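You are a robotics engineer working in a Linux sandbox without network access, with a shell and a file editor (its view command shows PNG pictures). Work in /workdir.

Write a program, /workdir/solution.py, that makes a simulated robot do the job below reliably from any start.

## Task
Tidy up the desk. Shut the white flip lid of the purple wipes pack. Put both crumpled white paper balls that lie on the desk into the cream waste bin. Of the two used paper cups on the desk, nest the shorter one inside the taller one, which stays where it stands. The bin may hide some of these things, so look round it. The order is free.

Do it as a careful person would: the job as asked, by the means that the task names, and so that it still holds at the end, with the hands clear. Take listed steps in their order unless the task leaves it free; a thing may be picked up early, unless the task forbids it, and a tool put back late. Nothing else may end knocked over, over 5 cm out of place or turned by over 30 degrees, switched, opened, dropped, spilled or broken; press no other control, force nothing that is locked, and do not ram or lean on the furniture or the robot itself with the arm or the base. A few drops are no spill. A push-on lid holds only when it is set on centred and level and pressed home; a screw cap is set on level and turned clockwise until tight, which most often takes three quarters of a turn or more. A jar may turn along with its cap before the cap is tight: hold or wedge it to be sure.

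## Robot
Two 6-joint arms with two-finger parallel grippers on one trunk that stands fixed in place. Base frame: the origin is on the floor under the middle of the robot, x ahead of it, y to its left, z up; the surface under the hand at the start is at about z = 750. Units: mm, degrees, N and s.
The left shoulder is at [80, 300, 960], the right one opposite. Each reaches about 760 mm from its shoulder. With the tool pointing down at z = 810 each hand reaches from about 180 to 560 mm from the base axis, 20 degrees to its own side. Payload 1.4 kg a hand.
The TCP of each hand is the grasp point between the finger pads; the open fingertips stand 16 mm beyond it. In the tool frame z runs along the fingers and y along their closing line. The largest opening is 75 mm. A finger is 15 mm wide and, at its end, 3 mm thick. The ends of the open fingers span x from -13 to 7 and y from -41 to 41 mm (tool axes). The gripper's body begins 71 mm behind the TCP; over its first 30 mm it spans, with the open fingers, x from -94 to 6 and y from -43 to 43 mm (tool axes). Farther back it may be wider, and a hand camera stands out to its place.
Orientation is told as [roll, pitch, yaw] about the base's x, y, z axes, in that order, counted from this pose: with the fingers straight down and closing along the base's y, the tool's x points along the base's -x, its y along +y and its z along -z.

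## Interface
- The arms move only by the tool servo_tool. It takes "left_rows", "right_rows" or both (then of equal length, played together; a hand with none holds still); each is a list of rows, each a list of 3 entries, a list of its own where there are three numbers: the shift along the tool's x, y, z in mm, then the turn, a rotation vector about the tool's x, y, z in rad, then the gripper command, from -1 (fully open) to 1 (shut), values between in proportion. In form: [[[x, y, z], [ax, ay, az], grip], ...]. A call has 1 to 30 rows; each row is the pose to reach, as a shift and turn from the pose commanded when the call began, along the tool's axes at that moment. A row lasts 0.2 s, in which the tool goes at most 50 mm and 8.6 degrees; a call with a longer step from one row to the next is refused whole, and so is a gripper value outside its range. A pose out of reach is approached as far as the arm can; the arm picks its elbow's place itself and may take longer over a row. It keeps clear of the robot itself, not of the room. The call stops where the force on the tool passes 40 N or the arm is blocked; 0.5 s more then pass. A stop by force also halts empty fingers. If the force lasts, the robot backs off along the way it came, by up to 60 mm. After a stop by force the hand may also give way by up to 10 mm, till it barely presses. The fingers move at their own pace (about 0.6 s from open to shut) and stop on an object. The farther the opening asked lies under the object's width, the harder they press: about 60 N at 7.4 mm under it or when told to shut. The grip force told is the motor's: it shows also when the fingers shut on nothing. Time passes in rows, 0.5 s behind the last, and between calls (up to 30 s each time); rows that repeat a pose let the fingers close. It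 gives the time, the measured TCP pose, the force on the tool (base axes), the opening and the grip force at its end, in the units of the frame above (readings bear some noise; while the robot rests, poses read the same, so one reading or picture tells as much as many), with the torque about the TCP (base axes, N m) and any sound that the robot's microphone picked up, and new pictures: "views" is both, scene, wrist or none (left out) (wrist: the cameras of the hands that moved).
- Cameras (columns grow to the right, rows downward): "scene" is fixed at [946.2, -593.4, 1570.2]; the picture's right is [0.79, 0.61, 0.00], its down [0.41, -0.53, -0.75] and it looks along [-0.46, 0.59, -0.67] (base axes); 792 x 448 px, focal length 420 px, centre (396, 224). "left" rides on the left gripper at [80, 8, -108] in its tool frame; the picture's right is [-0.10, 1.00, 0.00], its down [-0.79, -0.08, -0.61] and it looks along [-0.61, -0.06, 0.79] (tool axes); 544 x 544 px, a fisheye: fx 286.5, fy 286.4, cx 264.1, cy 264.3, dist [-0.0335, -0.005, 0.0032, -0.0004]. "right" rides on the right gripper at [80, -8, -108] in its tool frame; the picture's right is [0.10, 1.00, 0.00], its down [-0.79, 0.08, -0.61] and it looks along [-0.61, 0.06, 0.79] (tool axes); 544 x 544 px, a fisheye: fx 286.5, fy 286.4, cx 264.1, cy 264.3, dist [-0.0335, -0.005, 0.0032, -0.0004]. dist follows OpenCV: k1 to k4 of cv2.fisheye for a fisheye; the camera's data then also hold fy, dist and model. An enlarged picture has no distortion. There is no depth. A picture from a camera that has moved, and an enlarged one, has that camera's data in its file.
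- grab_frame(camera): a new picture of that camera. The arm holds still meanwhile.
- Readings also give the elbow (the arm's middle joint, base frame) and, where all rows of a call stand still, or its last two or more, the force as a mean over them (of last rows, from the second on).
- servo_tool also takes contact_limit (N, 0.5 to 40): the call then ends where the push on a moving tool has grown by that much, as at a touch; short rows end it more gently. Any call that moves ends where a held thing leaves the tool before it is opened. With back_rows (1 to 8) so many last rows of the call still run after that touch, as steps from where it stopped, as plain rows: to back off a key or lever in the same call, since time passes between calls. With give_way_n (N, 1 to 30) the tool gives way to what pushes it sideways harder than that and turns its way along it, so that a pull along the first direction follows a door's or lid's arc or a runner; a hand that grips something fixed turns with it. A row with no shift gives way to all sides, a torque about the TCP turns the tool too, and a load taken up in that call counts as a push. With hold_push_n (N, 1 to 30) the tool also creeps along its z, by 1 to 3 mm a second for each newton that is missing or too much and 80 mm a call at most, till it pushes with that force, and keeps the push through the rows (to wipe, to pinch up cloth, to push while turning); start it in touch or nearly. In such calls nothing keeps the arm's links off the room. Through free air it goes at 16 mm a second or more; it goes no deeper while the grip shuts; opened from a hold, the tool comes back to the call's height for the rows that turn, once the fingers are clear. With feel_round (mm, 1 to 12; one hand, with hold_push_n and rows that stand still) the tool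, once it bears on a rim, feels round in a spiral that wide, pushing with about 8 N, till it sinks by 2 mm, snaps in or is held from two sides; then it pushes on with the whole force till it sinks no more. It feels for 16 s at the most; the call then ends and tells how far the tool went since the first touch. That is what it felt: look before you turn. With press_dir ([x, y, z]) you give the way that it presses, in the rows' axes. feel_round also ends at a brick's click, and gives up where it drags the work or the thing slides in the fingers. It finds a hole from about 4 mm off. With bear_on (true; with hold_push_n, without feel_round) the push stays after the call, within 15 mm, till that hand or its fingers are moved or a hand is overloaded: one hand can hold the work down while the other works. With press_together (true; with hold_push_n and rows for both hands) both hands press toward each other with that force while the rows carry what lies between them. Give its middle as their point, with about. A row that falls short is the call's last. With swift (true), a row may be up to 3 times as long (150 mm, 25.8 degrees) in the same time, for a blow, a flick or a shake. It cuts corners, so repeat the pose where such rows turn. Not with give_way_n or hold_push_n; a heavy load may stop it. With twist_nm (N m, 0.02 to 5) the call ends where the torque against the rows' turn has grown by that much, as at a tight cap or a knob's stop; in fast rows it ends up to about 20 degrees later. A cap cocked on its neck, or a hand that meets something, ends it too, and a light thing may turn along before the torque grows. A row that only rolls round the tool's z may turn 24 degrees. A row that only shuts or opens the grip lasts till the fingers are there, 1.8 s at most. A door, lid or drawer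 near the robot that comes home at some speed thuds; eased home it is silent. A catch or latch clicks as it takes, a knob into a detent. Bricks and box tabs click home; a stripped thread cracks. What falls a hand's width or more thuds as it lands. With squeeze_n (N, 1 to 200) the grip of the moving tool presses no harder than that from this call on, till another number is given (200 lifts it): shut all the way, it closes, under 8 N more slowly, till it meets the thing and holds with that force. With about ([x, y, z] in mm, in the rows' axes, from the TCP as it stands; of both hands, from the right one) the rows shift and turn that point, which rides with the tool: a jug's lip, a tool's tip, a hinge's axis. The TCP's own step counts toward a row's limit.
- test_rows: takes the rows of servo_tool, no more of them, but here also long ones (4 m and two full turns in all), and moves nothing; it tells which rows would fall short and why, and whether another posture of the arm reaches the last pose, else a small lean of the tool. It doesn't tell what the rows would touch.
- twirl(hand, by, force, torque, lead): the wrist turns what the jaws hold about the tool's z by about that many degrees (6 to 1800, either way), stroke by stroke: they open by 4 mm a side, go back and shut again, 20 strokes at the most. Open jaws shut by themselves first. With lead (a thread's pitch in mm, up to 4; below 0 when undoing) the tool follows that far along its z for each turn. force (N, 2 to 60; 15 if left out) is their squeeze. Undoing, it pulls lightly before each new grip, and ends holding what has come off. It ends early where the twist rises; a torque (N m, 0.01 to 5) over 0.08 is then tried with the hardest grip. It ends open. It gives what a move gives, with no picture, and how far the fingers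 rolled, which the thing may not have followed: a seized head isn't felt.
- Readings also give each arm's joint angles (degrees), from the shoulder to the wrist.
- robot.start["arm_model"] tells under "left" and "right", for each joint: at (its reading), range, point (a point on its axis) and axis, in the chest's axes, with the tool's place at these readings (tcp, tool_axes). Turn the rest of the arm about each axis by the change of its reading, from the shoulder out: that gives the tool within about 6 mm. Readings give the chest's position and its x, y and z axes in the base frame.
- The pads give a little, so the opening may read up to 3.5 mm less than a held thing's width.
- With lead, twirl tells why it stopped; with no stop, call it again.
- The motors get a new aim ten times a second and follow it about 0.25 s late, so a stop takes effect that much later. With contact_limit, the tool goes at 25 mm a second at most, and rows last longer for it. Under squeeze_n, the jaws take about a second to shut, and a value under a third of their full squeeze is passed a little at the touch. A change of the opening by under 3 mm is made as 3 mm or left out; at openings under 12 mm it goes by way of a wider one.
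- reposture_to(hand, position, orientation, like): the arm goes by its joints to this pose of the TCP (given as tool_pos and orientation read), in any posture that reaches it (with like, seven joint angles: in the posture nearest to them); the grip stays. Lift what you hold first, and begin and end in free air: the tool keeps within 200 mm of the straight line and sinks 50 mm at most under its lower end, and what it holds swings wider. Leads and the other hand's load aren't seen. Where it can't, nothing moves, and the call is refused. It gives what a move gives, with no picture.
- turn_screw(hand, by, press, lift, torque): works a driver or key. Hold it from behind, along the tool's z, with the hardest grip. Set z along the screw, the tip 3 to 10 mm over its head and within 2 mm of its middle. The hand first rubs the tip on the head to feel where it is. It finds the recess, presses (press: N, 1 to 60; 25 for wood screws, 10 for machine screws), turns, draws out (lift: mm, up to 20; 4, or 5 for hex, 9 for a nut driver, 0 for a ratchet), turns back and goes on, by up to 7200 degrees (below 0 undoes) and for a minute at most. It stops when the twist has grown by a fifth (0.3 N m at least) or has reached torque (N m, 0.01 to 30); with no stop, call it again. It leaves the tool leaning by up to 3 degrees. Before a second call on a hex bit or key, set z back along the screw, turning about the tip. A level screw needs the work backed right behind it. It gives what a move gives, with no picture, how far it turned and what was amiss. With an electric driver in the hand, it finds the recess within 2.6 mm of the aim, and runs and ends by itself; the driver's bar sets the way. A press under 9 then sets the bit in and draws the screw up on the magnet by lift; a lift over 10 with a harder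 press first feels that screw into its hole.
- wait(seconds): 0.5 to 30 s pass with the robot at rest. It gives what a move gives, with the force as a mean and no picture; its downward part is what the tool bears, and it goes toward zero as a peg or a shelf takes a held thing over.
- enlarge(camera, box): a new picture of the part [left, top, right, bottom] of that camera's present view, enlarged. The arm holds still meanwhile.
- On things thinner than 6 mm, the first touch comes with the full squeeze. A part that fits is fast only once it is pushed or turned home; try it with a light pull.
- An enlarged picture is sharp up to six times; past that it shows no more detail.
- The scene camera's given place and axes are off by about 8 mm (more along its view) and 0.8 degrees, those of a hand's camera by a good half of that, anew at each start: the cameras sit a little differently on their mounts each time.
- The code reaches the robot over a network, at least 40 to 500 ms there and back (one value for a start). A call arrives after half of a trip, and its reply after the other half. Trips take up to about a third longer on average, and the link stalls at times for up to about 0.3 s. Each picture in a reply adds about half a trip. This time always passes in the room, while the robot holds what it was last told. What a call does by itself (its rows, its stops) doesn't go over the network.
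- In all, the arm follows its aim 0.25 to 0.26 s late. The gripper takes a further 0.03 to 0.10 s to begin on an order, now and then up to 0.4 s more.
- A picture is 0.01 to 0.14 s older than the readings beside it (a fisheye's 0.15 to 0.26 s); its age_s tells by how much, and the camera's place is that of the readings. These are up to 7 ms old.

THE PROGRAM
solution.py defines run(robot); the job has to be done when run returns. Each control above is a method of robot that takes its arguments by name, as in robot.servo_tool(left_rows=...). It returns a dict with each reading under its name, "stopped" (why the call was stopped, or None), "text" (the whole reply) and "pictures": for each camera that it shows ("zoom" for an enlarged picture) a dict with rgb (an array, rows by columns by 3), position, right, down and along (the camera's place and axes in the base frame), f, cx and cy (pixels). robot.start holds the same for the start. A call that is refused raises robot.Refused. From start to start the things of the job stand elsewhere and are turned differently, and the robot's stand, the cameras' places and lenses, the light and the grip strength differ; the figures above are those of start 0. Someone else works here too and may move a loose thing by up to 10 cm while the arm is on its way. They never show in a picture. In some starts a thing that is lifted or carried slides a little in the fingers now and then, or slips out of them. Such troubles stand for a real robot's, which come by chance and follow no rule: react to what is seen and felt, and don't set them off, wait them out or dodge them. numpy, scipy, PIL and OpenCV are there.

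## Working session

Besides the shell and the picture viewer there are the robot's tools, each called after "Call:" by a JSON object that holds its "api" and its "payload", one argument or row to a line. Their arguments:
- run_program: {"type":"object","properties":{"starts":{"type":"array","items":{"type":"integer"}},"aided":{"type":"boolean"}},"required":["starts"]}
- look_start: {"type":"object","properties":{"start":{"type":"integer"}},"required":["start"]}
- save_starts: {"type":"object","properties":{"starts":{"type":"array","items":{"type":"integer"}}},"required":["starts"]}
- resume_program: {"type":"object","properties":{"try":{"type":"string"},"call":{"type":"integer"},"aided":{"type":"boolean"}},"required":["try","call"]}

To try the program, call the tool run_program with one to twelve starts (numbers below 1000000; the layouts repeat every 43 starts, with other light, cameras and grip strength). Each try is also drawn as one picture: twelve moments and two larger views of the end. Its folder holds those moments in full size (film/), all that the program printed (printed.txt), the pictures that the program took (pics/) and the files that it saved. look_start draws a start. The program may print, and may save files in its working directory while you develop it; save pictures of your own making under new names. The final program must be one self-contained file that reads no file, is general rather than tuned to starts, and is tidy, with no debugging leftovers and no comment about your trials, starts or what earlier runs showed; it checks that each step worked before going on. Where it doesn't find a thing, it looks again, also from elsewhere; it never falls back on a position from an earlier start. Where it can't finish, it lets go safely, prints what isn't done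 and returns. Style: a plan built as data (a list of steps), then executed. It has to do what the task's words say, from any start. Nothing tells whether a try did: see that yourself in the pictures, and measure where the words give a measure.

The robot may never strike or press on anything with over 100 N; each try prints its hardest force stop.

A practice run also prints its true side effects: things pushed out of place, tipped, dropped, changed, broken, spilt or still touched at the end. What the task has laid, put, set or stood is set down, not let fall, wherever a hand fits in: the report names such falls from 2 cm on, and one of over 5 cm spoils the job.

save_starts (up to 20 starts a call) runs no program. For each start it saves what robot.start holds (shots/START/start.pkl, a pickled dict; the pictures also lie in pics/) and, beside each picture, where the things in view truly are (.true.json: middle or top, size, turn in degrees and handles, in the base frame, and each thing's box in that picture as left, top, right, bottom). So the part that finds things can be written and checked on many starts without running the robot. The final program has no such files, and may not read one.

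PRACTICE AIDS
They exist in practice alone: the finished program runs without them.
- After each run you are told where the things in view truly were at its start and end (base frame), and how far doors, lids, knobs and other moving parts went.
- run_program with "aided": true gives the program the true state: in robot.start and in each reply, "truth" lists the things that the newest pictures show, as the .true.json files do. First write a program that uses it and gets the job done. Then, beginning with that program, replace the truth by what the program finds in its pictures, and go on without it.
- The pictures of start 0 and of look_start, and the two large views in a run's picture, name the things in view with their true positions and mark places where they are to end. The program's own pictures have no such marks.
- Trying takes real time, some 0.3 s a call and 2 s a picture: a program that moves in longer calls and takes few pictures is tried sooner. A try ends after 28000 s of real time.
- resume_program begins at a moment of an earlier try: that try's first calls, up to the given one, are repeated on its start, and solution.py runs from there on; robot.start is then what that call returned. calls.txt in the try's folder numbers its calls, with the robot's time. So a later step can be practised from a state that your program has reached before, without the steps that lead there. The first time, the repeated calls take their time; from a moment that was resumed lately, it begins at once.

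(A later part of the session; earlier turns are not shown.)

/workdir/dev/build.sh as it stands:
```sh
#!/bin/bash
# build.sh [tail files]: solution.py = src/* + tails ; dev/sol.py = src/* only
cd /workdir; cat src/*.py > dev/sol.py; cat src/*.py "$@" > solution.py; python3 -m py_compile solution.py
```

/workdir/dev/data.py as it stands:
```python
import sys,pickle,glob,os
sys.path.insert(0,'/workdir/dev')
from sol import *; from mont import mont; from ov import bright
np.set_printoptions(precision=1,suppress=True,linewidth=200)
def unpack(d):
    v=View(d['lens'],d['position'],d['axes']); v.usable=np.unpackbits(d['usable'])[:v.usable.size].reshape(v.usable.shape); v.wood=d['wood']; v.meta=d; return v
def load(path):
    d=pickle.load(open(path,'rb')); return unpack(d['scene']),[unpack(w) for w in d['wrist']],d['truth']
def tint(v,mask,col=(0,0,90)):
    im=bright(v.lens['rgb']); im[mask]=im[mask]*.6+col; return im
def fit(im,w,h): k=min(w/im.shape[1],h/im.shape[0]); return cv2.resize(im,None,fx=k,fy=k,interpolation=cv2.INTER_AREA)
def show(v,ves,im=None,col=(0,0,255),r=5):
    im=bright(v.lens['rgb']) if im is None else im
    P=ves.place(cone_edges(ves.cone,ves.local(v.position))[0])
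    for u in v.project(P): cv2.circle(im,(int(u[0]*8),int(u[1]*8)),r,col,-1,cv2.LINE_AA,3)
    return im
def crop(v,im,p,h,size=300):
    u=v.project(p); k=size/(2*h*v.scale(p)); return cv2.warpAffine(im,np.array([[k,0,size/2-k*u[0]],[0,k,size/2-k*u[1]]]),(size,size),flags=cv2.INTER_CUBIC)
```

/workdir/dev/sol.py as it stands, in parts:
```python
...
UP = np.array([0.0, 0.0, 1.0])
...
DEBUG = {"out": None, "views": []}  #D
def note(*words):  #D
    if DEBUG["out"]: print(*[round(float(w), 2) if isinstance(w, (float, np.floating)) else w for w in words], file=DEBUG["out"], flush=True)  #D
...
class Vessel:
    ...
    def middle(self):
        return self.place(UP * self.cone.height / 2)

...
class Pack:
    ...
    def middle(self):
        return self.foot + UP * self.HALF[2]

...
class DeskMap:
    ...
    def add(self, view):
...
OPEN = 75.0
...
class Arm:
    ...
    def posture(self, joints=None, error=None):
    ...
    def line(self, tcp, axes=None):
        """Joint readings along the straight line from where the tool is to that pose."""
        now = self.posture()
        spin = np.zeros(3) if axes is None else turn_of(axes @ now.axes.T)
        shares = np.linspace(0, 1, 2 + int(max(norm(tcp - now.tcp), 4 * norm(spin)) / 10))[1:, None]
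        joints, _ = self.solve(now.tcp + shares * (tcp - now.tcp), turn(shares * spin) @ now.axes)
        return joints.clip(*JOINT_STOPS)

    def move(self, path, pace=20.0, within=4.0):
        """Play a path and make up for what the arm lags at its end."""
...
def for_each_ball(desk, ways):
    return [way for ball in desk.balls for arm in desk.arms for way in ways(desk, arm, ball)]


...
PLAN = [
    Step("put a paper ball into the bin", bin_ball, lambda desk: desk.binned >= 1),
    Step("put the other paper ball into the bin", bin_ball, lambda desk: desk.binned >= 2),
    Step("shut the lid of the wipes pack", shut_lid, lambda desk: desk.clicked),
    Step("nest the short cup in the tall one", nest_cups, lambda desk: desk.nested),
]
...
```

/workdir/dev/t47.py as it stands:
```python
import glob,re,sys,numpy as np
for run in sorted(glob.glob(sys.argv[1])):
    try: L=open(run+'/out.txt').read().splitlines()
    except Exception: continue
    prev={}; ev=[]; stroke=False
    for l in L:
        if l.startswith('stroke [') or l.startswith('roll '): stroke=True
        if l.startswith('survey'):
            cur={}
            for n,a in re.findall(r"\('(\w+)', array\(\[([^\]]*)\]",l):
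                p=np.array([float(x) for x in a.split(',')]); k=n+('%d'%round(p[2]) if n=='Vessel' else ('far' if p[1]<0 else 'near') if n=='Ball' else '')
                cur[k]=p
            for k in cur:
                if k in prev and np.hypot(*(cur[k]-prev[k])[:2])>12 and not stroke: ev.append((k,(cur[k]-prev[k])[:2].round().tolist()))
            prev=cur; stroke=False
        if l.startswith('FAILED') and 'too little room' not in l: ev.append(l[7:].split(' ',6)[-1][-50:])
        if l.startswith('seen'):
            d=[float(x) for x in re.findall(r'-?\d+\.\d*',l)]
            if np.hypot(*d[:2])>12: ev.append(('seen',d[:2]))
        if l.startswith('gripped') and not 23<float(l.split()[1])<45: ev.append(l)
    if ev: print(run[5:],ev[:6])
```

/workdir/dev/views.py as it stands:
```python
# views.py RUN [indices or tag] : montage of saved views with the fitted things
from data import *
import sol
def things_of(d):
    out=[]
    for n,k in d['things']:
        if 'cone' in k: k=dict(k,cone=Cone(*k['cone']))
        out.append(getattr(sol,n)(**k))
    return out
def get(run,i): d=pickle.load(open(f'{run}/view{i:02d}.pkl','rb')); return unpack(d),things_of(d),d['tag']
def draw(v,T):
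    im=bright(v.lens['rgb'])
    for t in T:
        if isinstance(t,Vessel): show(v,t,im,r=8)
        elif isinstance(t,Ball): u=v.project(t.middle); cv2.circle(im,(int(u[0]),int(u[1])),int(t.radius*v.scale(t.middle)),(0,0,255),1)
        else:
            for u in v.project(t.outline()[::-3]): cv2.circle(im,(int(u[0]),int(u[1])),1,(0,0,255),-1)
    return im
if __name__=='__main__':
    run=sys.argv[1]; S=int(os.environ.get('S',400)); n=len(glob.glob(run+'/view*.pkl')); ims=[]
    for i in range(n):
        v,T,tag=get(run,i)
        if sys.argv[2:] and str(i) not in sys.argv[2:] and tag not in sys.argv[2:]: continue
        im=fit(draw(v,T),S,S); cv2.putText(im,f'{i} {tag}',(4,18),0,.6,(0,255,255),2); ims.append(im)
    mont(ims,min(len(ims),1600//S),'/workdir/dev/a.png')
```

```bash
cd /workdir; sed -i "s/if l.startswith('seen'):/if l.startswith('seen ['):/" dev/t47.py; cat > dev/tail_fault.py <<'EOF'
DEBUG["play"] = True
_run, _drop, _hover, _pick = run, drop_ball, hover_cup, pick_ball
def once(name, seen=set()):
    if name in FAULT and name not in seen:
        seen.add(name); note("FAULT", name, FAULT[name]); print("FAULT", name, FAULT[name]); return True
def slip(arm):
    arm.grip(OPEN, rows=4); arm.grip(0, rows=6, squeeze_n=5)
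def shifted(step):
    def act(desk, least):
        for name, acts in (("short", nest_cups), ("tall", nest_cups), ("pack", shut_lid), ("bin", bin_ball)):
            if step.act is acts and getattr(desk, name) and once(name): getattr(desk, name).foot = getattr(desk, name).foot + [*FAULT[name], 0]
        if step.act is bin_ball:
            grip = max(for_each_ball(desk, ball_grips), key=lambda g: g.score, default=None)
            if grip:
                name = "near" if grip.thing.middle[1] > 0 else "far"
                if once(name): grip.thing.middle = grip.thing.middle + [*FAULT[name], 0]
        step.act(desk, least)
    return step._replace(act=act)
def drop_ball(desk, arm):
    if once("slip_" + arm.side):
        if FAULT["slip_" + arm.side]: arm.move(arm.line(arm.posture().tcp + UP * FAULT["slip_" + arm.side]), within=8)
        slip(arm)
    _drop(desk, arm)
def hover_cup(desk, arm):
    if once("slip_cup"):
        if FAULT["slip_cup"]: arm.move(arm.line(arm.posture().tcp + UP * FAULT["slip_cup"]), within=8)
        slip(arm)
    return _hover(desk, arm)
def run(robot):
    global FAULT
    x = next(t["centre"] for t in robot.start["truth"] if t["name"] == "waste bin")
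    FAULT = FAULTS[(round(x[0]), round(x[1]))]
    PLAN[:] = map(shifted, PLAN)
    _run(robot)
EOF
cat > dev/faults1.py <<'EOF'
FAULTS = {(443, -32): dict(slip_left=0, slip_right=60, slip_cup=0),
          (483, -31): dict(near=(-30, 70), far=(-30, -50), pack=(20, 70), short=(20, -70)),
          (444, 18): dict(near=(10, 30), far=(-20, -25), pack=(-20, 22), short=(10, -28)),
          (464, -60): dict(tall=(10, -90), bin=(-50, 0), pack=(0, -30)),
          (490, -75): dict(slip_left=120, slip_cup=70)}
EOF
bash dev/build.sh dev/tail_fault.py dev/faults1.py
```

```text
(no output)
```

Call:
{"api": "run_program", "payload": {
  "starts": [23,24,25,26,29],
  "aided": true
}}

```text
start 23: the program ran to its end; ended at 370 s after 233 calls; force stops 0; side effects: none; picture: runs/043_start23/film.png
truly, at the start (base frame, mm): wipes lid middle [660.0, 204.0, 845.0], turned to 100.0 degrees (shut 0.0, open 150.0); paper ball middle [722.0, -298.0, 773.0]; waste bin middle [443.0, -32.0, 878.0], turned -84.0 degrees; paper ball middle [487.0, 205.0, 768.0]; used paper cup middle [410.0, -358.0, 799.0], turned -84.0 degrees; tall used paper cup middle [672.0, -202.0, 808.0], turned 63.0 degrees; wet wipe middle [660.0, 170.0, 799.0], its own corners [[592.0, 132.0, 798.0], [593.0, 203.0, 802.0], [728.0, 203.0, 802.0], [727.0, 132.0, 798.0]], 36% lying open; binned tissue middle [436.0, -17.0, 765.0], its own corners [[391.0, 14.0, 795.0], [363.0, -78.0, 760.0], [481.0, -33.0, 786.0], [498.0, 42.0, 754.0]], 72% lying open; wet wipes pack middle [660.0, 170.0, 781.0], turned -90.0 degrees; charging plug middle [665.0, -469.0, 754.0], turned 90.0 degrees
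truly, at the end (base frame, mm): wipes lid middle [668.0, 167.0, 816.0], turned to -0.0 degrees (shut 0.0, open 150.0); paper ball middle [388.0, -67.0, 787.0]; waste bin middle [443.0, -32.0, 878.0], turned -84.0 degrees; paper ball middle [415.0, 19.0, 775.0]; used paper cup middle [650.0, -207.0, 841.0], turned -110.0 degrees; tall used paper cup middle [651.0, -207.0, 808.0], turned 70.0 degrees; binned tissue middle [436.0, -18.0, 762.0], its own corners [[389.0, 11.0, 767.0], [362.0, -77.0, 767.0], [484.0, -39.0, 790.0], [497.0, 44.0, 754.0]], 76% lying open
truly, parts that move: wipes lid turns from 0 (shut) to 150 (open) degrees: 100 at the start, -0 to 100 on the way, -0 at the end; small notebook cover turns from 0 (shut) to 175 (open) degrees: -0 at the start, -0 to -0 on the way, -0 at the end; earbud case lid turns from 0 (shut) to 105 (open) degrees: -0 at the start, -0 to -0 on the way, -0 at the end; ctrl key slides from 0 (shut) to 1 (open) mm: -0 at the start, -0 to -0 on the way, -0 at the end; fn key slides from 0 (shut) to 1 (open) mm: -0 at the start, -0 to -0 on the way, -0 at the end; second shift key slides from 0 (shut) to 1 (open) mm: -0 at the start, -0 to -0 on the way, -0 at the end; click pad slides from 0 (shut) to 1 (open) mm: -0 at the start, -0 to -0 on the way, -0 at the end; enter key slides from 0 (shut) to 1 (open) mm: -0 at the start, -0 to -0 on the way, -0 at the end
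FAULT slip_left 0
Could not put a paper ball into the bin this time: the left fingers are empty.
FAULT slip_cup 0
FAULT slip_right 60
Could not put the other paper ball into the bin this time: the right fingers are empty.
The desk is tidy.

start 24: the program ran to its end; ended at 341 s after 220 calls; force stops 0; side effects: none; picture: runs/043_start24/film.png
truly, at the start (base frame, mm): wipes lid middle [610.0, 204.0, 845.0], turned to 100.0 degrees (shut 0.0, open 150.0); paper ball middle [672.0, -298.0, 773.0]; waste bin middle [483.0, -31.0, 878.0], turned -173.0 degrees; paper ball middle [437.0, 205.0, 768.0]; used paper cup middle [389.0, -223.0, 799.0], turned 104.0 degrees; tall used paper cup middle [670.0, -200.0, 808.0], turned -90.0 degrees; wet wipe middle [610.0, 170.0, 799.0], its own corners [[542.0, 132.0, 798.0], [543.0, 203.0, 802.0], [678.0, 203.0, 802.0], [677.0, 132.0, 798.0]], 36% lying open; wet wipes pack middle [610.0, 170.0, 781.0], turned -90.0 degrees; discarded note middle [454.0, -59.0, 754.0], its own corners [[463.0, -6.0, 754.0], [401.0, -50.0, 754.0], [445.0, -112.0, 754.0], [507.0, -68.0, 754.0]], 100% lying open; charging plug middle [615.0, -469.0, 754.0], turned 90.0 degrees; binned tissue middle [498.0, -24.0, 765.0], its own corners [[527.0, 21.0, 795.0], [435.0, 48.0, 760.0], [484.0, -69.0, 786.0], [559.0, -84.0, 754.0]], 72% lying open; bottle cap middle [805.0, -387.0, 940.0], turned -90.0 degrees; small notebook cover middle [813.0, 333.0, 754.0], turned to -0.0 degrees (shut 0.0, open 175.0); small notebook middle [813.0, 333.0, 752.0], turned 39.0 degrees; earbud case lid middle [814.0, 180.0, 771.0], turned to -0.0 degrees (shut 0.0, open 105.0)
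truly, at the end (base frame, mm): wipes lid middle [610.0, 169.0, 816.0], turned to -0.0 degrees (shut 0.0, open 150.0); paper ball middle [425.0, 5.0, 783.0]; waste bin middle [483.0, -31.0, 878.0], turned -173.0 degrees; used paper cup middle [667.0, -202.0, 843.0], turned 58.0 degrees; tall used paper cup middle [667.0, -202.0, 808.0], turned -100.0 degrees; discarded note middle [455.0, -61.0, 754.0], its own corners [[467.0, -8.0, 754.0], [403.0, -49.0, 754.0], [444.0, -113.0, 754.0], [508.0, -72.0, 754.0]], 100% lying open; charging plug middle [615.0, -469.0, 754.0], turned 90.0 degrees
truly, parts that move: wipes lid turns from 0 (shut) to 150 (open) degrees: 100 at the start, -0 to 100 on the way, -0 at the end; small notebook cover turns from 0 (shut) to 175 (open) degrees: -0 at the start, -0 to -0 on the way, -0 at the end; earbud case lid turns from 0 (shut) to 105 (open) degrees: -0 at the start, -0 to -0 on the way, -0 at the end; ctrl key slides from 0 (shut) to 1 (open) mm: -0 at the start, -0 to -0 on the way, -0 at the end; fn key slides from 0 (shut) to 1 (open) mm: -0 at the start, -0 to -0 on the way, -0 at the end; shift key slides from 0 (shut) to 1 (open) mm: -0 at the start, -0 to -0 on the way, -0 at the end; forward arrow key slides from 0 (shut) to 1 (open) mm: -0 at the start, -0 to -0 on the way, -0 at the end; down arrow key slides from 0 (shut) to 1 (open) mm: -0 at the start, -0 to -0 on the way, -0 at the end
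FAULT near (-30, 70)
Could not put a paper ball into the bin this time: a paper ball is not where it was.
FAULT pack (20, 70)
Could not shut the lid of the wipes pack this time: the wipes pack is not where it was.
FAULT short (20, -70)
Could not nest the short cup in the tall one this time: the short cup is not where it was.
FAULT far (-30, -50)
The desk is tidy.

start 25: the program ran to its end; ended at 254 s after 182 calls; force stops 0; side effects: none; picture: runs/043_start25/film.png
truly, at the start (base frame, mm): wipes lid middle [660.0, 254.0, 845.0], turned to 100.0 degrees (shut 0.0, open 150.0); paper ball middle [722.0, -248.0, 773.0]; waste bin middle [444.0, 18.0, 878.0], turned 3.0 degrees; paper ball middle [487.0, 255.0, 768.0]; used paper cup middle [543.0, -285.0, 799.0], turned -108.0 degrees; tall used paper cup middle [671.0, -51.0, 808.0], turned -36.0 degrees; wet wipe middle [660.0, 220.0, 799.0], its own corners [[592.0, 182.0, 798.0], [593.0, 253.0, 802.0], [728.0, 253.0, 802.0], [727.0, 182.0, 798.0]], 36% lying open; wet wipes pack middle [660.0, 220.0, 781.0], turned -90.0 degrees; binned tissue middle [429.0, 12.0, 765.0], its own corners [[396.0, -31.0, 795.0], [487.0, -64.0, 759.0], [446.0, 56.0, 786.0], [372.0, 76.0, 754.0]], 71% lying open; charging plug middle [665.0, -419.0, 754.0], turned 90.0 degrees
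truly, at the end (base frame, mm): wipes lid middle [663.0, 218.0, 816.0], turned to -0.0 degrees (shut 0.0, open 150.0); waste bin middle [444.0, 18.0, 878.0], turned 3.0 degrees; used paper cup middle [668.0, -55.0, 843.0], turned -70.0 degrees; tall used paper cup middle [668.0, -55.0, 808.0], turned -47.0 degrees; binned tissue middle [434.0, 13.0, 761.0], its own corners [[397.0, -32.0, 796.0], [487.0, -65.0, 773.0], [470.0, 59.0, 796.0], [374.0, 78.0, 755.0]], 80% lying open
truly, parts that move: wipes lid turns from 0 (shut) to 150 (open) degrees: 100 at the start, -0 to 100 on the way, -0 at the end; small notebook cover turns from 0 (shut) to 175 (open) degrees: -0 at the start, -0 to -0 on the way, -0 at the end; earbud case lid turns from 0 (shut) to 105 (open) degrees: -0 at the start, -0 to -0 on the way, -0 at the end; ctrl key slides from 0 (shut) to 1 (open) mm: -0 at the start, -0 to -0 on the way, -0 at the end; fn key slides from 0 (shut) to 1 (open) mm: -0 at the start, -0 to -0 on the way, -0 at the end; shift key slides from 0 (shut) to 1 (open) mm: -0 at the start, -0 to -0 on the way, -0 at the end; forward arrow key slides from 0 (shut) to 1 (open) mm: -0 at the start, -0 to -0 on the way, -0 at the end; down arrow key slides from 0 (shut) to 1 (open) mm: -0 at the start, -0 to -0 on the way, -0 at the end
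FAULT near (10, 30)
FAULT far (-20, -25)
FAULT pack (-20, 22)
Could not shut the lid of the wipes pack this time: the wipes pack is not where it was.
FAULT short (10, -28)
Could not nest the short cup in the tall one this time: the short cup is not where it was.
The desk is tidy.

start 26: the program ran to its end; ended at 282 s after 176 calls; force stops 0; side effects: none; picture: runs/043_start26/film.png
truly, at the start (base frame, mm): wipes lid middle [660.0, 204.0, 845.0], turned to 100.0 degrees (shut 0.0, open 150.0); paper ball middle [722.0, -298.0, 773.0]; waste bin middle [464.0, -60.0, 878.0], turned -162.0 degrees; paper ball middle [487.0, 205.0, 768.0]; used paper cup middle [496.0, -407.0, 799.0], turned 36.0 degrees; tall used paper cup middle [704.0, -175.0, 808.0], turned 59.0 degrees; wet wipe middle [660.0, 170.0, 799.0], its own corners [[592.0, 132.0, 798.0], [593.0, 203.0, 802.0], [728.0, 203.0, 802.0], [727.0, 132.0, 798.0]], 36% lying open; wet wipes pack middle [660.0, 170.0, 781.0], turned -90.0 degrees; charging plug middle [665.0, -469.0, 754.0], turned 90.0 degrees
truly, at the end (base frame, mm): wipes lid middle [665.0, 167.0, 816.0], turned to -0.0 degrees (shut 0.0, open 150.0); waste bin middle [464.0, -60.0, 878.0], turned -162.0 degrees; used paper cup middle [704.0, -173.0, 847.0], turned 76.0 degrees; tall used paper cup middle [704.0, -173.0, 808.0], turned 58.0 degrees
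truly, parts that move: wipes lid turns from 0 (shut) to 150 (open) degrees: 100 at the start, -0 to 100 on the way, -0 at the end; small notebook cover turns from 0 (shut) to 175 (open) degrees: -0 at the start, -0 to -0 on the way, -0 at the end; earbud case lid turns from 0 (shut) to 105 (open) degrees: -0 at the start, -0 to -0 on the way, -0 at the end; ctrl key slides from 0 (shut) to 1 (open) mm: -0 at the start, -0 to -0 on the way, -0 at the end; fn key slides from 0 (shut) to 1 (open) mm: -0 at the start, -0 to -0 on the way, -0 at the end; shift key slides from 0 (shut) to 1 (open) mm: -0 at the start, -0 to -0 on the way, -0 at the end; lock key slides from 0 (shut) to 1 (open) mm: -0 at the start, -0 to -0 on the way, -0 at the end; forward arrow key slides from 0 (shut) to 1 (open) mm: -0 at the start, -0 to -0 on the way, -0 at the end
FAULT bin (-50, 0)
FAULT pack (0, -30)
Could not shut the lid of the wipes pack this time: the wipes pack is not where it was.
FAULT tall (10, -90)
The desk is tidy.

start 29: the program ran to its end; ended at 368 s after 218 calls; force stops 0; side effects: none; picture: runs/043_start29/film.png
truly, at the start (base frame, mm): wipes lid middle [660.0, 204.0, 845.0], turned to 100.0 degrees (shut 0.0, open 150.0); paper ball middle [722.0, -298.0, 773.0]; waste bin middle [490.0, -75.0, 878.0], turned 4.0 degrees; paper ball middle [487.0, 205.0, 768.0]; used paper cup middle [402.0, -307.0, 799.0], turned -93.0 degrees; tall used paper cup middle [825.0, -272.0, 808.0], turned -113.0 degrees; wet wipe middle [660.0, 170.0, 799.0], its own corners [[592.0, 132.0, 798.0], [593.0, 203.0, 802.0], [728.0, 203.0, 802.0], [727.0, 132.0, 798.0]], 36% lying open; wet wipes pack middle [660.0, 170.0, 781.0], turned -90.0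 degrees; charging plug middle [665.0, -469.0, 754.0], turned 90.0 degrees
truly, at the end (base frame, mm): wipes lid middle [663.0, 168.0, 816.0], turned to -0.0 degrees (shut 0.0, open 150.0); waste bin middle [490.0, -75.0, 878.0], turned 4.0 degrees; used paper cup middle [820.0, -272.0, 843.0], turned -134.0 degrees; tall used paper cup middle [820.0, -272.0, 808.0], turned -112.0 degrees
truly, parts that move: wipes lid turns from 0 (shut) to 150 (open) degrees: 100 at the start, -0 to 100 on the way, -0 at the end; small notebook cover turns from 0 (shut) to 175 (open) degrees: -0 at the start, -0 to -0 on the way, -0 at the end; earbud case lid turns from 0 (shut) to 105 (open) degrees: -0 at the start, -0 to -0 on the way, -0 at the end; forward arrow key slides from 0 (shut) to 1 (open) mm: -0 at the start, -0 to -0 on the way, -0 at the end; down arrow key slides from 0 (shut) to 1 (open) mm: -0 at the start, -0 to -0 on the way, -0 at the end; end key slides from 0 (shut) to 1 (open) mm: -0 at the start, -0 to -0 on the way, -0 at the end; up arrow key slides from 0 (shut) to 1 (open) mm: -0 at the start, -0 to -0 on the way, -0 at the end; ctrl key slides from 0 (shut) to 1 (open) mm: -0 at the start, -0 to -0 on the way, -0 at the end
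FAULT slip_left 120
Could not put a paper ball into the bin this time: the left fingers are empty.
FAULT slip_cup 70
Could not nest the short cup in the tall one this time: the right fingers are empty.
The desk is tidy.
```

```bash
cd /workdir; grep -A60 "FAULT slip_cup" runs/043_start23/out.txt | grep -v "^\[view\|^  play" | cut -c1-170 | head -24; cd dev; S=400 python3 views.py ../runs/043_start23 held stack; grep -n "view.*\(held\|stack\|cup\)" ../runs/043_start23/out.txt | tr '\n' ' '
```

```text
FAULT slip_cup 0
placing 10.0 0.0 0 39.93 58.12
held 0.9 [-16.8  -1.4  -3.9] [ 0.1 10.5  0. ] 0.6 62.6
cup 115.0 [ 645.8 -205.5  748.9] [-13.7  -0.   -1.1] [ 0.3 -0.4  0. ] 0.64
cup 115.0 [ 654.  -208.3  748.6] [ 8.5 -4.8 -0.4] [ 2.2 -0.1  0. ] 0.31
  over [ 3.4 -0.7  5.6] 10.0 58.91
cup 115.0 [ 632.7 -207.3  753.5] [-12.6  -2.2   4.6] [0.7 0.1 0. ] 0.82
  over [  2.5   2.2 -27.2] 10.0 60.98
cup 115.0 [ 632.3 -211.3  754.2] [-0.8 -4.2  0.8] [ 0.9 -0.3  0. ] 0.85
  over [ 0.2  3.3 -3. ] 10.0 56.49
cup 115.0 [ 631.3 -211.5  752.9] [-1.  -0.2 -1.4] [ 0.9 -0.4  0. ] 0.79
  over [1.  0.4 0.4] 10.0 61.31
stack [ 636.4 -210.7  750. ] [0.66, 0.68, 0.87, 0.87, 0.77, 0.67, 0.73, 0.52]
survey [] ('Vessel', array([431.2, -30.6, 877.5])) ('Vessel', array([ 636.4, -210.7,  818. ])) ('Pack', array([657., 167., 784.])) ('Ball', array([ 706.3, -303.5,  772.4]
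== put the other paper ball into the bin 12
ball grip right [ 706.3 -303.5  772.4] 0 27.0 49.0 0.0 13.74
ball grip right [ 706.3 -303.5  772.4] -7 27.0 49.0 0.0 13.27
ball grip right [ 706.3 -303.5  772.4] -14 27.0 49.0 15.0 24.42
ball grip right [ 706.3 -303.5  772.4] 0 27.0 49.0 0.0 13.74
ball grip right [ 706.3 -303.5  772.4] -7 27.0 49.0 0.0 13.27
ball grip right [ 706.3 -303.5  772.4] -14 27.0 49.0 15.0 24.42
ball grip right [ 706.3 -303.5  772.4] 0 27.0 49.0 0.0 13.74
ball grip right [ 706.3 -303.5  772.4] -7 27.0 49.0 0.0 13.27
ball grip right [ 706.3 -303.5  772.4] -14 27.0 49.0 15.0 24.42
143:[view 24 cup] 146:[view 25 cup] 151:[view 26 cup] 154:[view 27 cup] 158:[view 28 held] 165:[view 29 held] 167:[view 30 cup] 172:[view 31 cup] 178:[view 32 cup] 182:[view 33 cup] 188:[view 34 cup] 192:[view 35 stack] 
```

View /workdir/dev/a.png

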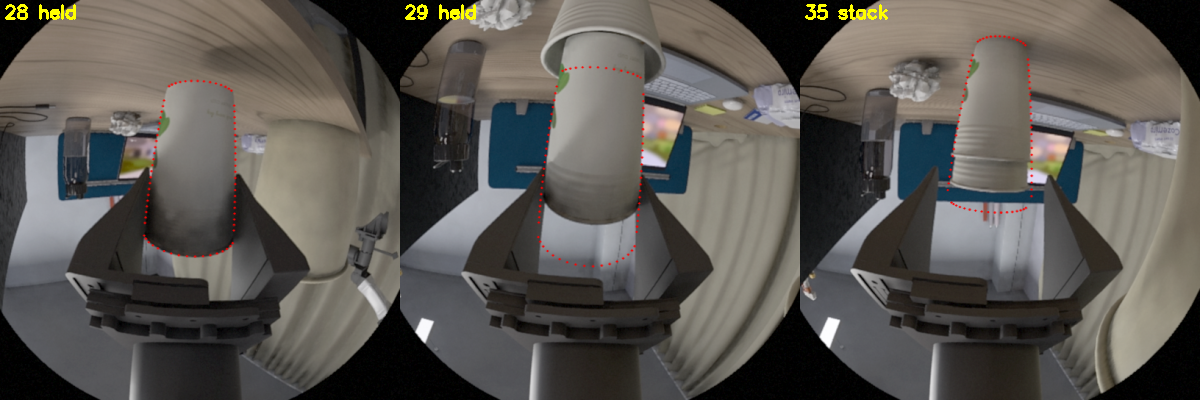

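```bash
cd /workdir; ls; ls dev src dev/src 2>/dev/null | head -150; cat dev/build.sh
```

```text
__pycache__
dev
pics
runs
shots
solution.py
src
start0
dev:
a.png
b.png
ba.py
base.py
body_pts.pkl
build.sh
cam.py
chroma.py
data.py
e50.py
ed.py
faults1.py
feas.py
feas2.py
fing.py
fitmodel.py
good_041.py
kin.py
m0.png
m10.png
mont.py
ov.py
reg.py
reg0.py
rel.py
sol.py
t1.py
t10.py
t11.py
t12.py
t13.py
t14.py
t15.py
t16.py
t17.py
t18.py
t19.py
t2.py
t20.py
t21.py
t22.py
t23.py
t24.py
t25.py
t26.py
t27.py
t28.py
t29.py
t3.py
t30.py
t31.py
t32.py
t33.py
t4.py
t40.py
t41.py
t42.py
t43.py
t44.py
t45.py
t46.py
t47.py
t5.py
t6.py
t7.py
t8.py
t9.py
t_dims.py
t_find.py
t_plan.py
table.py
tail_armpic.py
tail_body.py
tail_drag.py
tail_fault.py
tail_ident.py
tail_nest.py
tail_play.py
tail_press.py
tail_reach.py
tail_roll.py
tail_survey.py
truth.py
views.py

src:
10_head.py
12_debug.py
15_things.py
20_view.py
30_find.py
40_arm.py
50_plan.py
60_job.py
65_balls.py
70_cups.py
75_lid.py
90_main.py
#!/bin/bash
# build.sh [tail files]: solution.py = src/* + tails ; dev/sol.py = src/* only
cd /workdir; cat src/*.py > dev/sol.py; cat src/*.py "$@" > solution.py; python3 -m py_compile solution.py
```

```bash
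cd /workdir; cat src/70_cups.py
```

```text
# ---------------------------------------------------------------- nesting the cups

CUP_SQUEEZE = 3.5
SEAT = 12.0  # how high the fingertips are over the tall cup's rim when they let go
SHOVE, SHOVE_GAP, SHOVE_HEIGHT = 30.0, 28.0, 55.0  # how far the bin may be slid, from how far off, and at what height
HOVER = 20.0  # how high the short cup's foot is over that rim before it goes in


def cup_grip(cup, axes, depth):
    """The TCP that puts the fingertips just past the cup's axis, that far under its rim."""
    return cup.foot + UP * (cup.cone.height - depth) + heading(bearing(axes[..., 2])) - axes @ FINGERTIP


def rate_placing(room, axes, place, hover):
    """For each tool attitude, the room at the tall cup, and the twist about that cup that suits the hover over it.

    place gives the TCP for tool attitudes and a height of the fingertips over the rim."""
    seat, twists = place(axes, SEAT), span(8, 4)
    seated = room.rate(axes, seat, seat - 55 * heading(bearing(axes[..., 2])))
    hovering = np.array([room.rate(twisted, place(twisted, hover)) for twisted in rot(2, twists)[:, None] @ axes])
    choice = np.argmax(comfort(hovering) - 0.3 * np.abs(twists)[:, None], 0)
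    return np.minimum(seated, hovering[choice, np.arange(len(axes))]), twists[choice]


def cup_grips(desk, arm):
    """Grips on the short cup from the side, so tilted that the hand also reaches the tall cup with it."""
    yaws, tilts = span(85, 2.5), np.arange(46, 89, 2)
    yaw, tilt = grid(yaws, tilts).T
    axes, back = attitude(yaw, tilt), heading(yaw)
    placing, _ = rate_placing(desk.room(arm, desk.short, desk.tall, opening=OPEN), axes,
                              lambda turned, height: cup_grip(desk.tall, turned, -height), SEAT + 70)
    placing = placing.reshape(len(yaws), -1).max(0)
    lean = np.abs(tilts - tilts[:, None])
    choice = np.argmax(comfort(placing) - np.where(lean > 14, np.inf, 0.7 * lean), 1)
    placing, lean = np.tile(placing[choice], len(yaws)), np.tile(np.abs(tilts - tilts[choice]), len(yaws))
    for depth in (38, 33, 28, 22):
        grip = cup_grip(desk.short, axes, depth)
        picking = desk.room(arm, desk.short, opening=OPEN).rate(axes, grip, grip - 65 * back, grip + UP * 40)
        room = np.minimum(picking, placing)
        awry = 0.7 * lean + 0.03 * np.abs(yaw - bearing(desk.short.foot - arm.base)) + 0.06 * np.abs(tilt - 66)
        score = comfort(room) + 0.1 * np.minimum(picking, 30) + 0.2 * depth - awry
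        best = score.argmax()
        note("nest plan", arm.side, depth, yaw[best], tilt[best], lean[best], picking[best], placing[best]) if room[best] > 0 else 0  #D
        yield Grip(score[best], room[best], arm, desk.short, axes[best], depth)


def all_cup_grips(desk):
    if not (desk.short and desk.tall):
        raise Failed("a cup is not to be found")
    return [grip for arm in desk.arms for grip in cup_grips(desk, arm)]


def bin_shoves(desk):
    """Strokes low on the bin's wall that slide it a little out of the way to the cups."""
    axes = attitude(*grid(span(85, 5), np.arange(35, 85, 5)).T)
    for way in heading(np.arange(0, 360, 22.5)):
        after = copy(desk)
        after.bin = Vessel(BIN, desk.bin.foot + SHOVE * way)
        if min(after.bin.gap(thing.outline()).min() for thing in desk.things(desk.bin)) < 10:
            continue
        wall = desk.bin.foot + SHOVE_HEIGHT * UP - way * np.interp(SHOVE_HEIGHT, [0, BIN.height], [BIN.foot, BIN.wall])
        touch = wall - axes @ [0, 0, 16]
        places = np.array([touch + length * way for length in (-SHOVE_GAP, 0, SHOVE, SHOVE - SHOVE_GAP)])
        for arm in desk.arms:
            rating = np.min([desk.room(arm, opening=0).rate(axes, places[0]), after.room(arm, opening=0).rate(axes, places[3]),
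                             desk.room(arm, desk.bin, opening=0).rate(axes, places[2])], 0)
            best = np.argmax(rating + 3 * axes[..., 2] @ way)
            if rating[best] >= SHOVE_GAP - 9:  # the fingertips meet the bin before any other part does
                then = max(grip.room for grip in all_cup_grips(after))
                note("shove", arm.side, bearing(way), rating[best], then, bearing(axes[best, :, 2]), axes[best, 2, 2])  #D
                yield Stroke(then, then, arm, desk.bin, axes[best], places[:, best])


def sight_cup(view, cup, doubt):
    """A standing cup as a hand's camera shows it from near by; None where it is no longer there."""
    rough, _ = fit_vessel(view, cup, [doubt, doubt, 4, 0, 0])
    seen, share = fit_vessel(view, rough, [4, 4, 4, 1, 1], search=False)
    keep("cup", view, seen); note("cup", cup.cone.height, seen.foot, seen.middle - cup.middle, turn_of(seen.lean), share)  #D
    return Vessel(cup.cone, seen.middle - UP * cup.cone.height / 2) if share > 0.62 else None


def sight_held(arm):
    """See how the cup sits in the fingers, which squeeze it to an oval."""
    check_hold(arm)
    view, cup = arm.view(), arm.load
    guesses = [Vessel(cup.cone, cup.foot, cup.lean, (1 + squash / 2.5, 1 - squash, 1)) for squash in (0.04, 0.07, 0.1, 0.13, 0.16)]
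    seen, share = max((fit_vessel(view, guess, [6, 1.5, 12, 2, 8]) for guess in guesses), key=lambda fit: fit[1])
    keep("held", view, seen); note("held", seen.oval[1], (seen.middle - cup.middle) @ cup.lean, turn_of(cup.lean.T @ seen.lean), share, arm.width)  #D
    if share > 0.6:
        arm.load = seen


def pick_cup(desk, grip):
    arm, axes, cup = grip.arm, grip.axes, grip.thing
    yaw = bearing(axes[:, 2])
    arm.grip(OPEN)
    desk.room(arm).go(cup_grip(cup, axes, grip.depth - 5) - 65 * heading(yaw), axes)
    desk.look(arm)
    for short, doubt in ((36, 14), (14, 6), (0, 5)):
        cup = sight_cup(arm.view(), cup, doubt)
        if not cup:
            raise Failed("the short cup is not where it was")
        arm.move(arm.line(cup_grip(cup, axes, grip.depth) - short * heading(yaw), axes), pace=7, within=2.5)
    cup = sight_cup(arm.view(), cup, 5) or cup
    off = (cup_grip(cup, axes, grip.depth) - arm.posture().tcp) @ rot(2, yaw)
    note("off", off)  #D
    arm.grip(0, rows=8, squeeze_n=CUP_SQUEEZE)
    arm.load = Vessel(cup.cone, cup.foot - off[1] * heading(yaw + 90), rot(2, yaw))
    arm.move(arm.line(arm.posture().tcp + UP * 30), pace=8, within=8)
    sight_held(arm)


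def over_tall(tall, held, axes, height):
    """The TCP that puts the held cup on the tall one's axis, with the fingertips that high over its rim."""
    tip, inside = axes @ FINGERTIP, axes @ held.place(UP * 20)
    return np.concatenate([tall.foot[:2] - inside[..., :2], tall.foot[2] + tall.cone.height + height - tip[..., 2:]], -1)


def hanging(held):
    """How far the held cup's foot is under the fingertips."""
    return held.local(FINGERTIP)[2]


def plan_hover(desk, arm):
    """Tool axes with which the held cup hangs upright, or nearly, over the tall one and can go down into it."""
    upright = turn(np.degrees(np.cross(arm.load.lean[:, 2], UP))) @ arm.posture().axes
    yaw, lean = grid(span(85, 2.5), span(14, 1)).T
    axes = rot(2, yaw) @ rot(1, lean) @ rot(2, -bearing(upright[:, 2])) @ upright
    rating, twist = rate_placing(desk.room(arm, desk.tall, opening=OPEN), axes,
                                 partial(over_tall, desk.tall, arm.held), hanging(arm.held) + HOVER)
    awry = 0.7 * np.abs(lean) + 0.1 * np.abs(twist) + 0.03 * np.abs(yaw - bearing(desk.tall.foot - arm.base))
    best = np.argmax(comfort(rating) - awry)
    note("placing", yaw[best], lean[best], twist[best], rating[best], hanging(arm.held))  #D
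    if rating[best] < -3:
        raise Failed("the tall cup is out of reach")
    return rot(2, twist[best]) @ axes[best]


def hover_cup(desk, arm):
    """Bring the held cup over the tall one.  Gives that as the hand sees it, and the tool's axes."""
    for _ in range(4):
        axes, before = plan_hover(desk, arm), arm.held
        desk.room(arm).go(over_tall(desk.tall, arm.held, axes, hanging(arm.held) + HOVER), axes, within=6)
        sight_held(arm)
        tall = sight_cup(arm.view().without([arm.load]), desk.tall, 16)
        if not tall:
            desk.tall = desk.find_again(arm, desk.tall)
        elif norm(turn_of(before.lean.T @ arm.held.lean)) < 4:
            return tall, axes
    raise Failed("the cups do not keep their places")


def sink_cup(desk, arm, tall, axes):
    """Lower the held cup into the tall one, with a look before each stage, and let go."""
    room, twists, foot = desk.room(arm, desk.tall, opening=OPEN), span(10, 1), hanging(arm.held)
    for height, within in ((foot + 6, 3.5), (foot - 12, 3.5), ((foot - 12 + SEAT) / 2, 3.5), (SEAT, 2)):
        twisted = rot(2, twists) @ axes
        rating = room.rate(twisted, over_tall(tall, arm.held, twisted, height))
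        axes = twisted[np.argmax(comfort(rating) - 0.3 * np.abs(twists))]
        arm.move(arm.line(over_tall(tall, arm.held, axes, height), axes), pace=5, within=within)
        tall = sight_cup(arm.view().without([arm.load]), tall, 6) or tall
        note("  over", arm.posture().tcp - over_tall(tall, arm.held, axes, height), bearing(axes[:, 2]), rating.max())  #D
    let_go(arm, heading(bearing(axes[:, 2])))
    return tall


def nest_cups(desk, least_room):
    grips = all_cup_grips(desk)
    if max(grip.room for grip in grips) < least_room < AMPLE_ROOM and not desk.shoved:
        make_stroke(desk, best_grip(bin_shoves(desk), least_room, "the cups"))
        grips = all_cup_grips(desk)
    grip = best_grip(grips, least_room, "the cups")
    with handling(desk, grip, cup_grip(grip.thing, grip.axes, grip.depth), 30 * UP):
        pick_cup(desk, grip)
        tall = sink_cup(desk, grip.arm, *hover_cup(desk, grip.arm))
    desk.short, desk.tall, desk.let_in = None, Vessel(STACKS[-1], tall.foot), True
    keep("stack", grip.arm.view(), desk.tall)  #D
    desk.survey()
    if not desk.nested:
        raise Failed("the short cup does not sit in the tall one")
```

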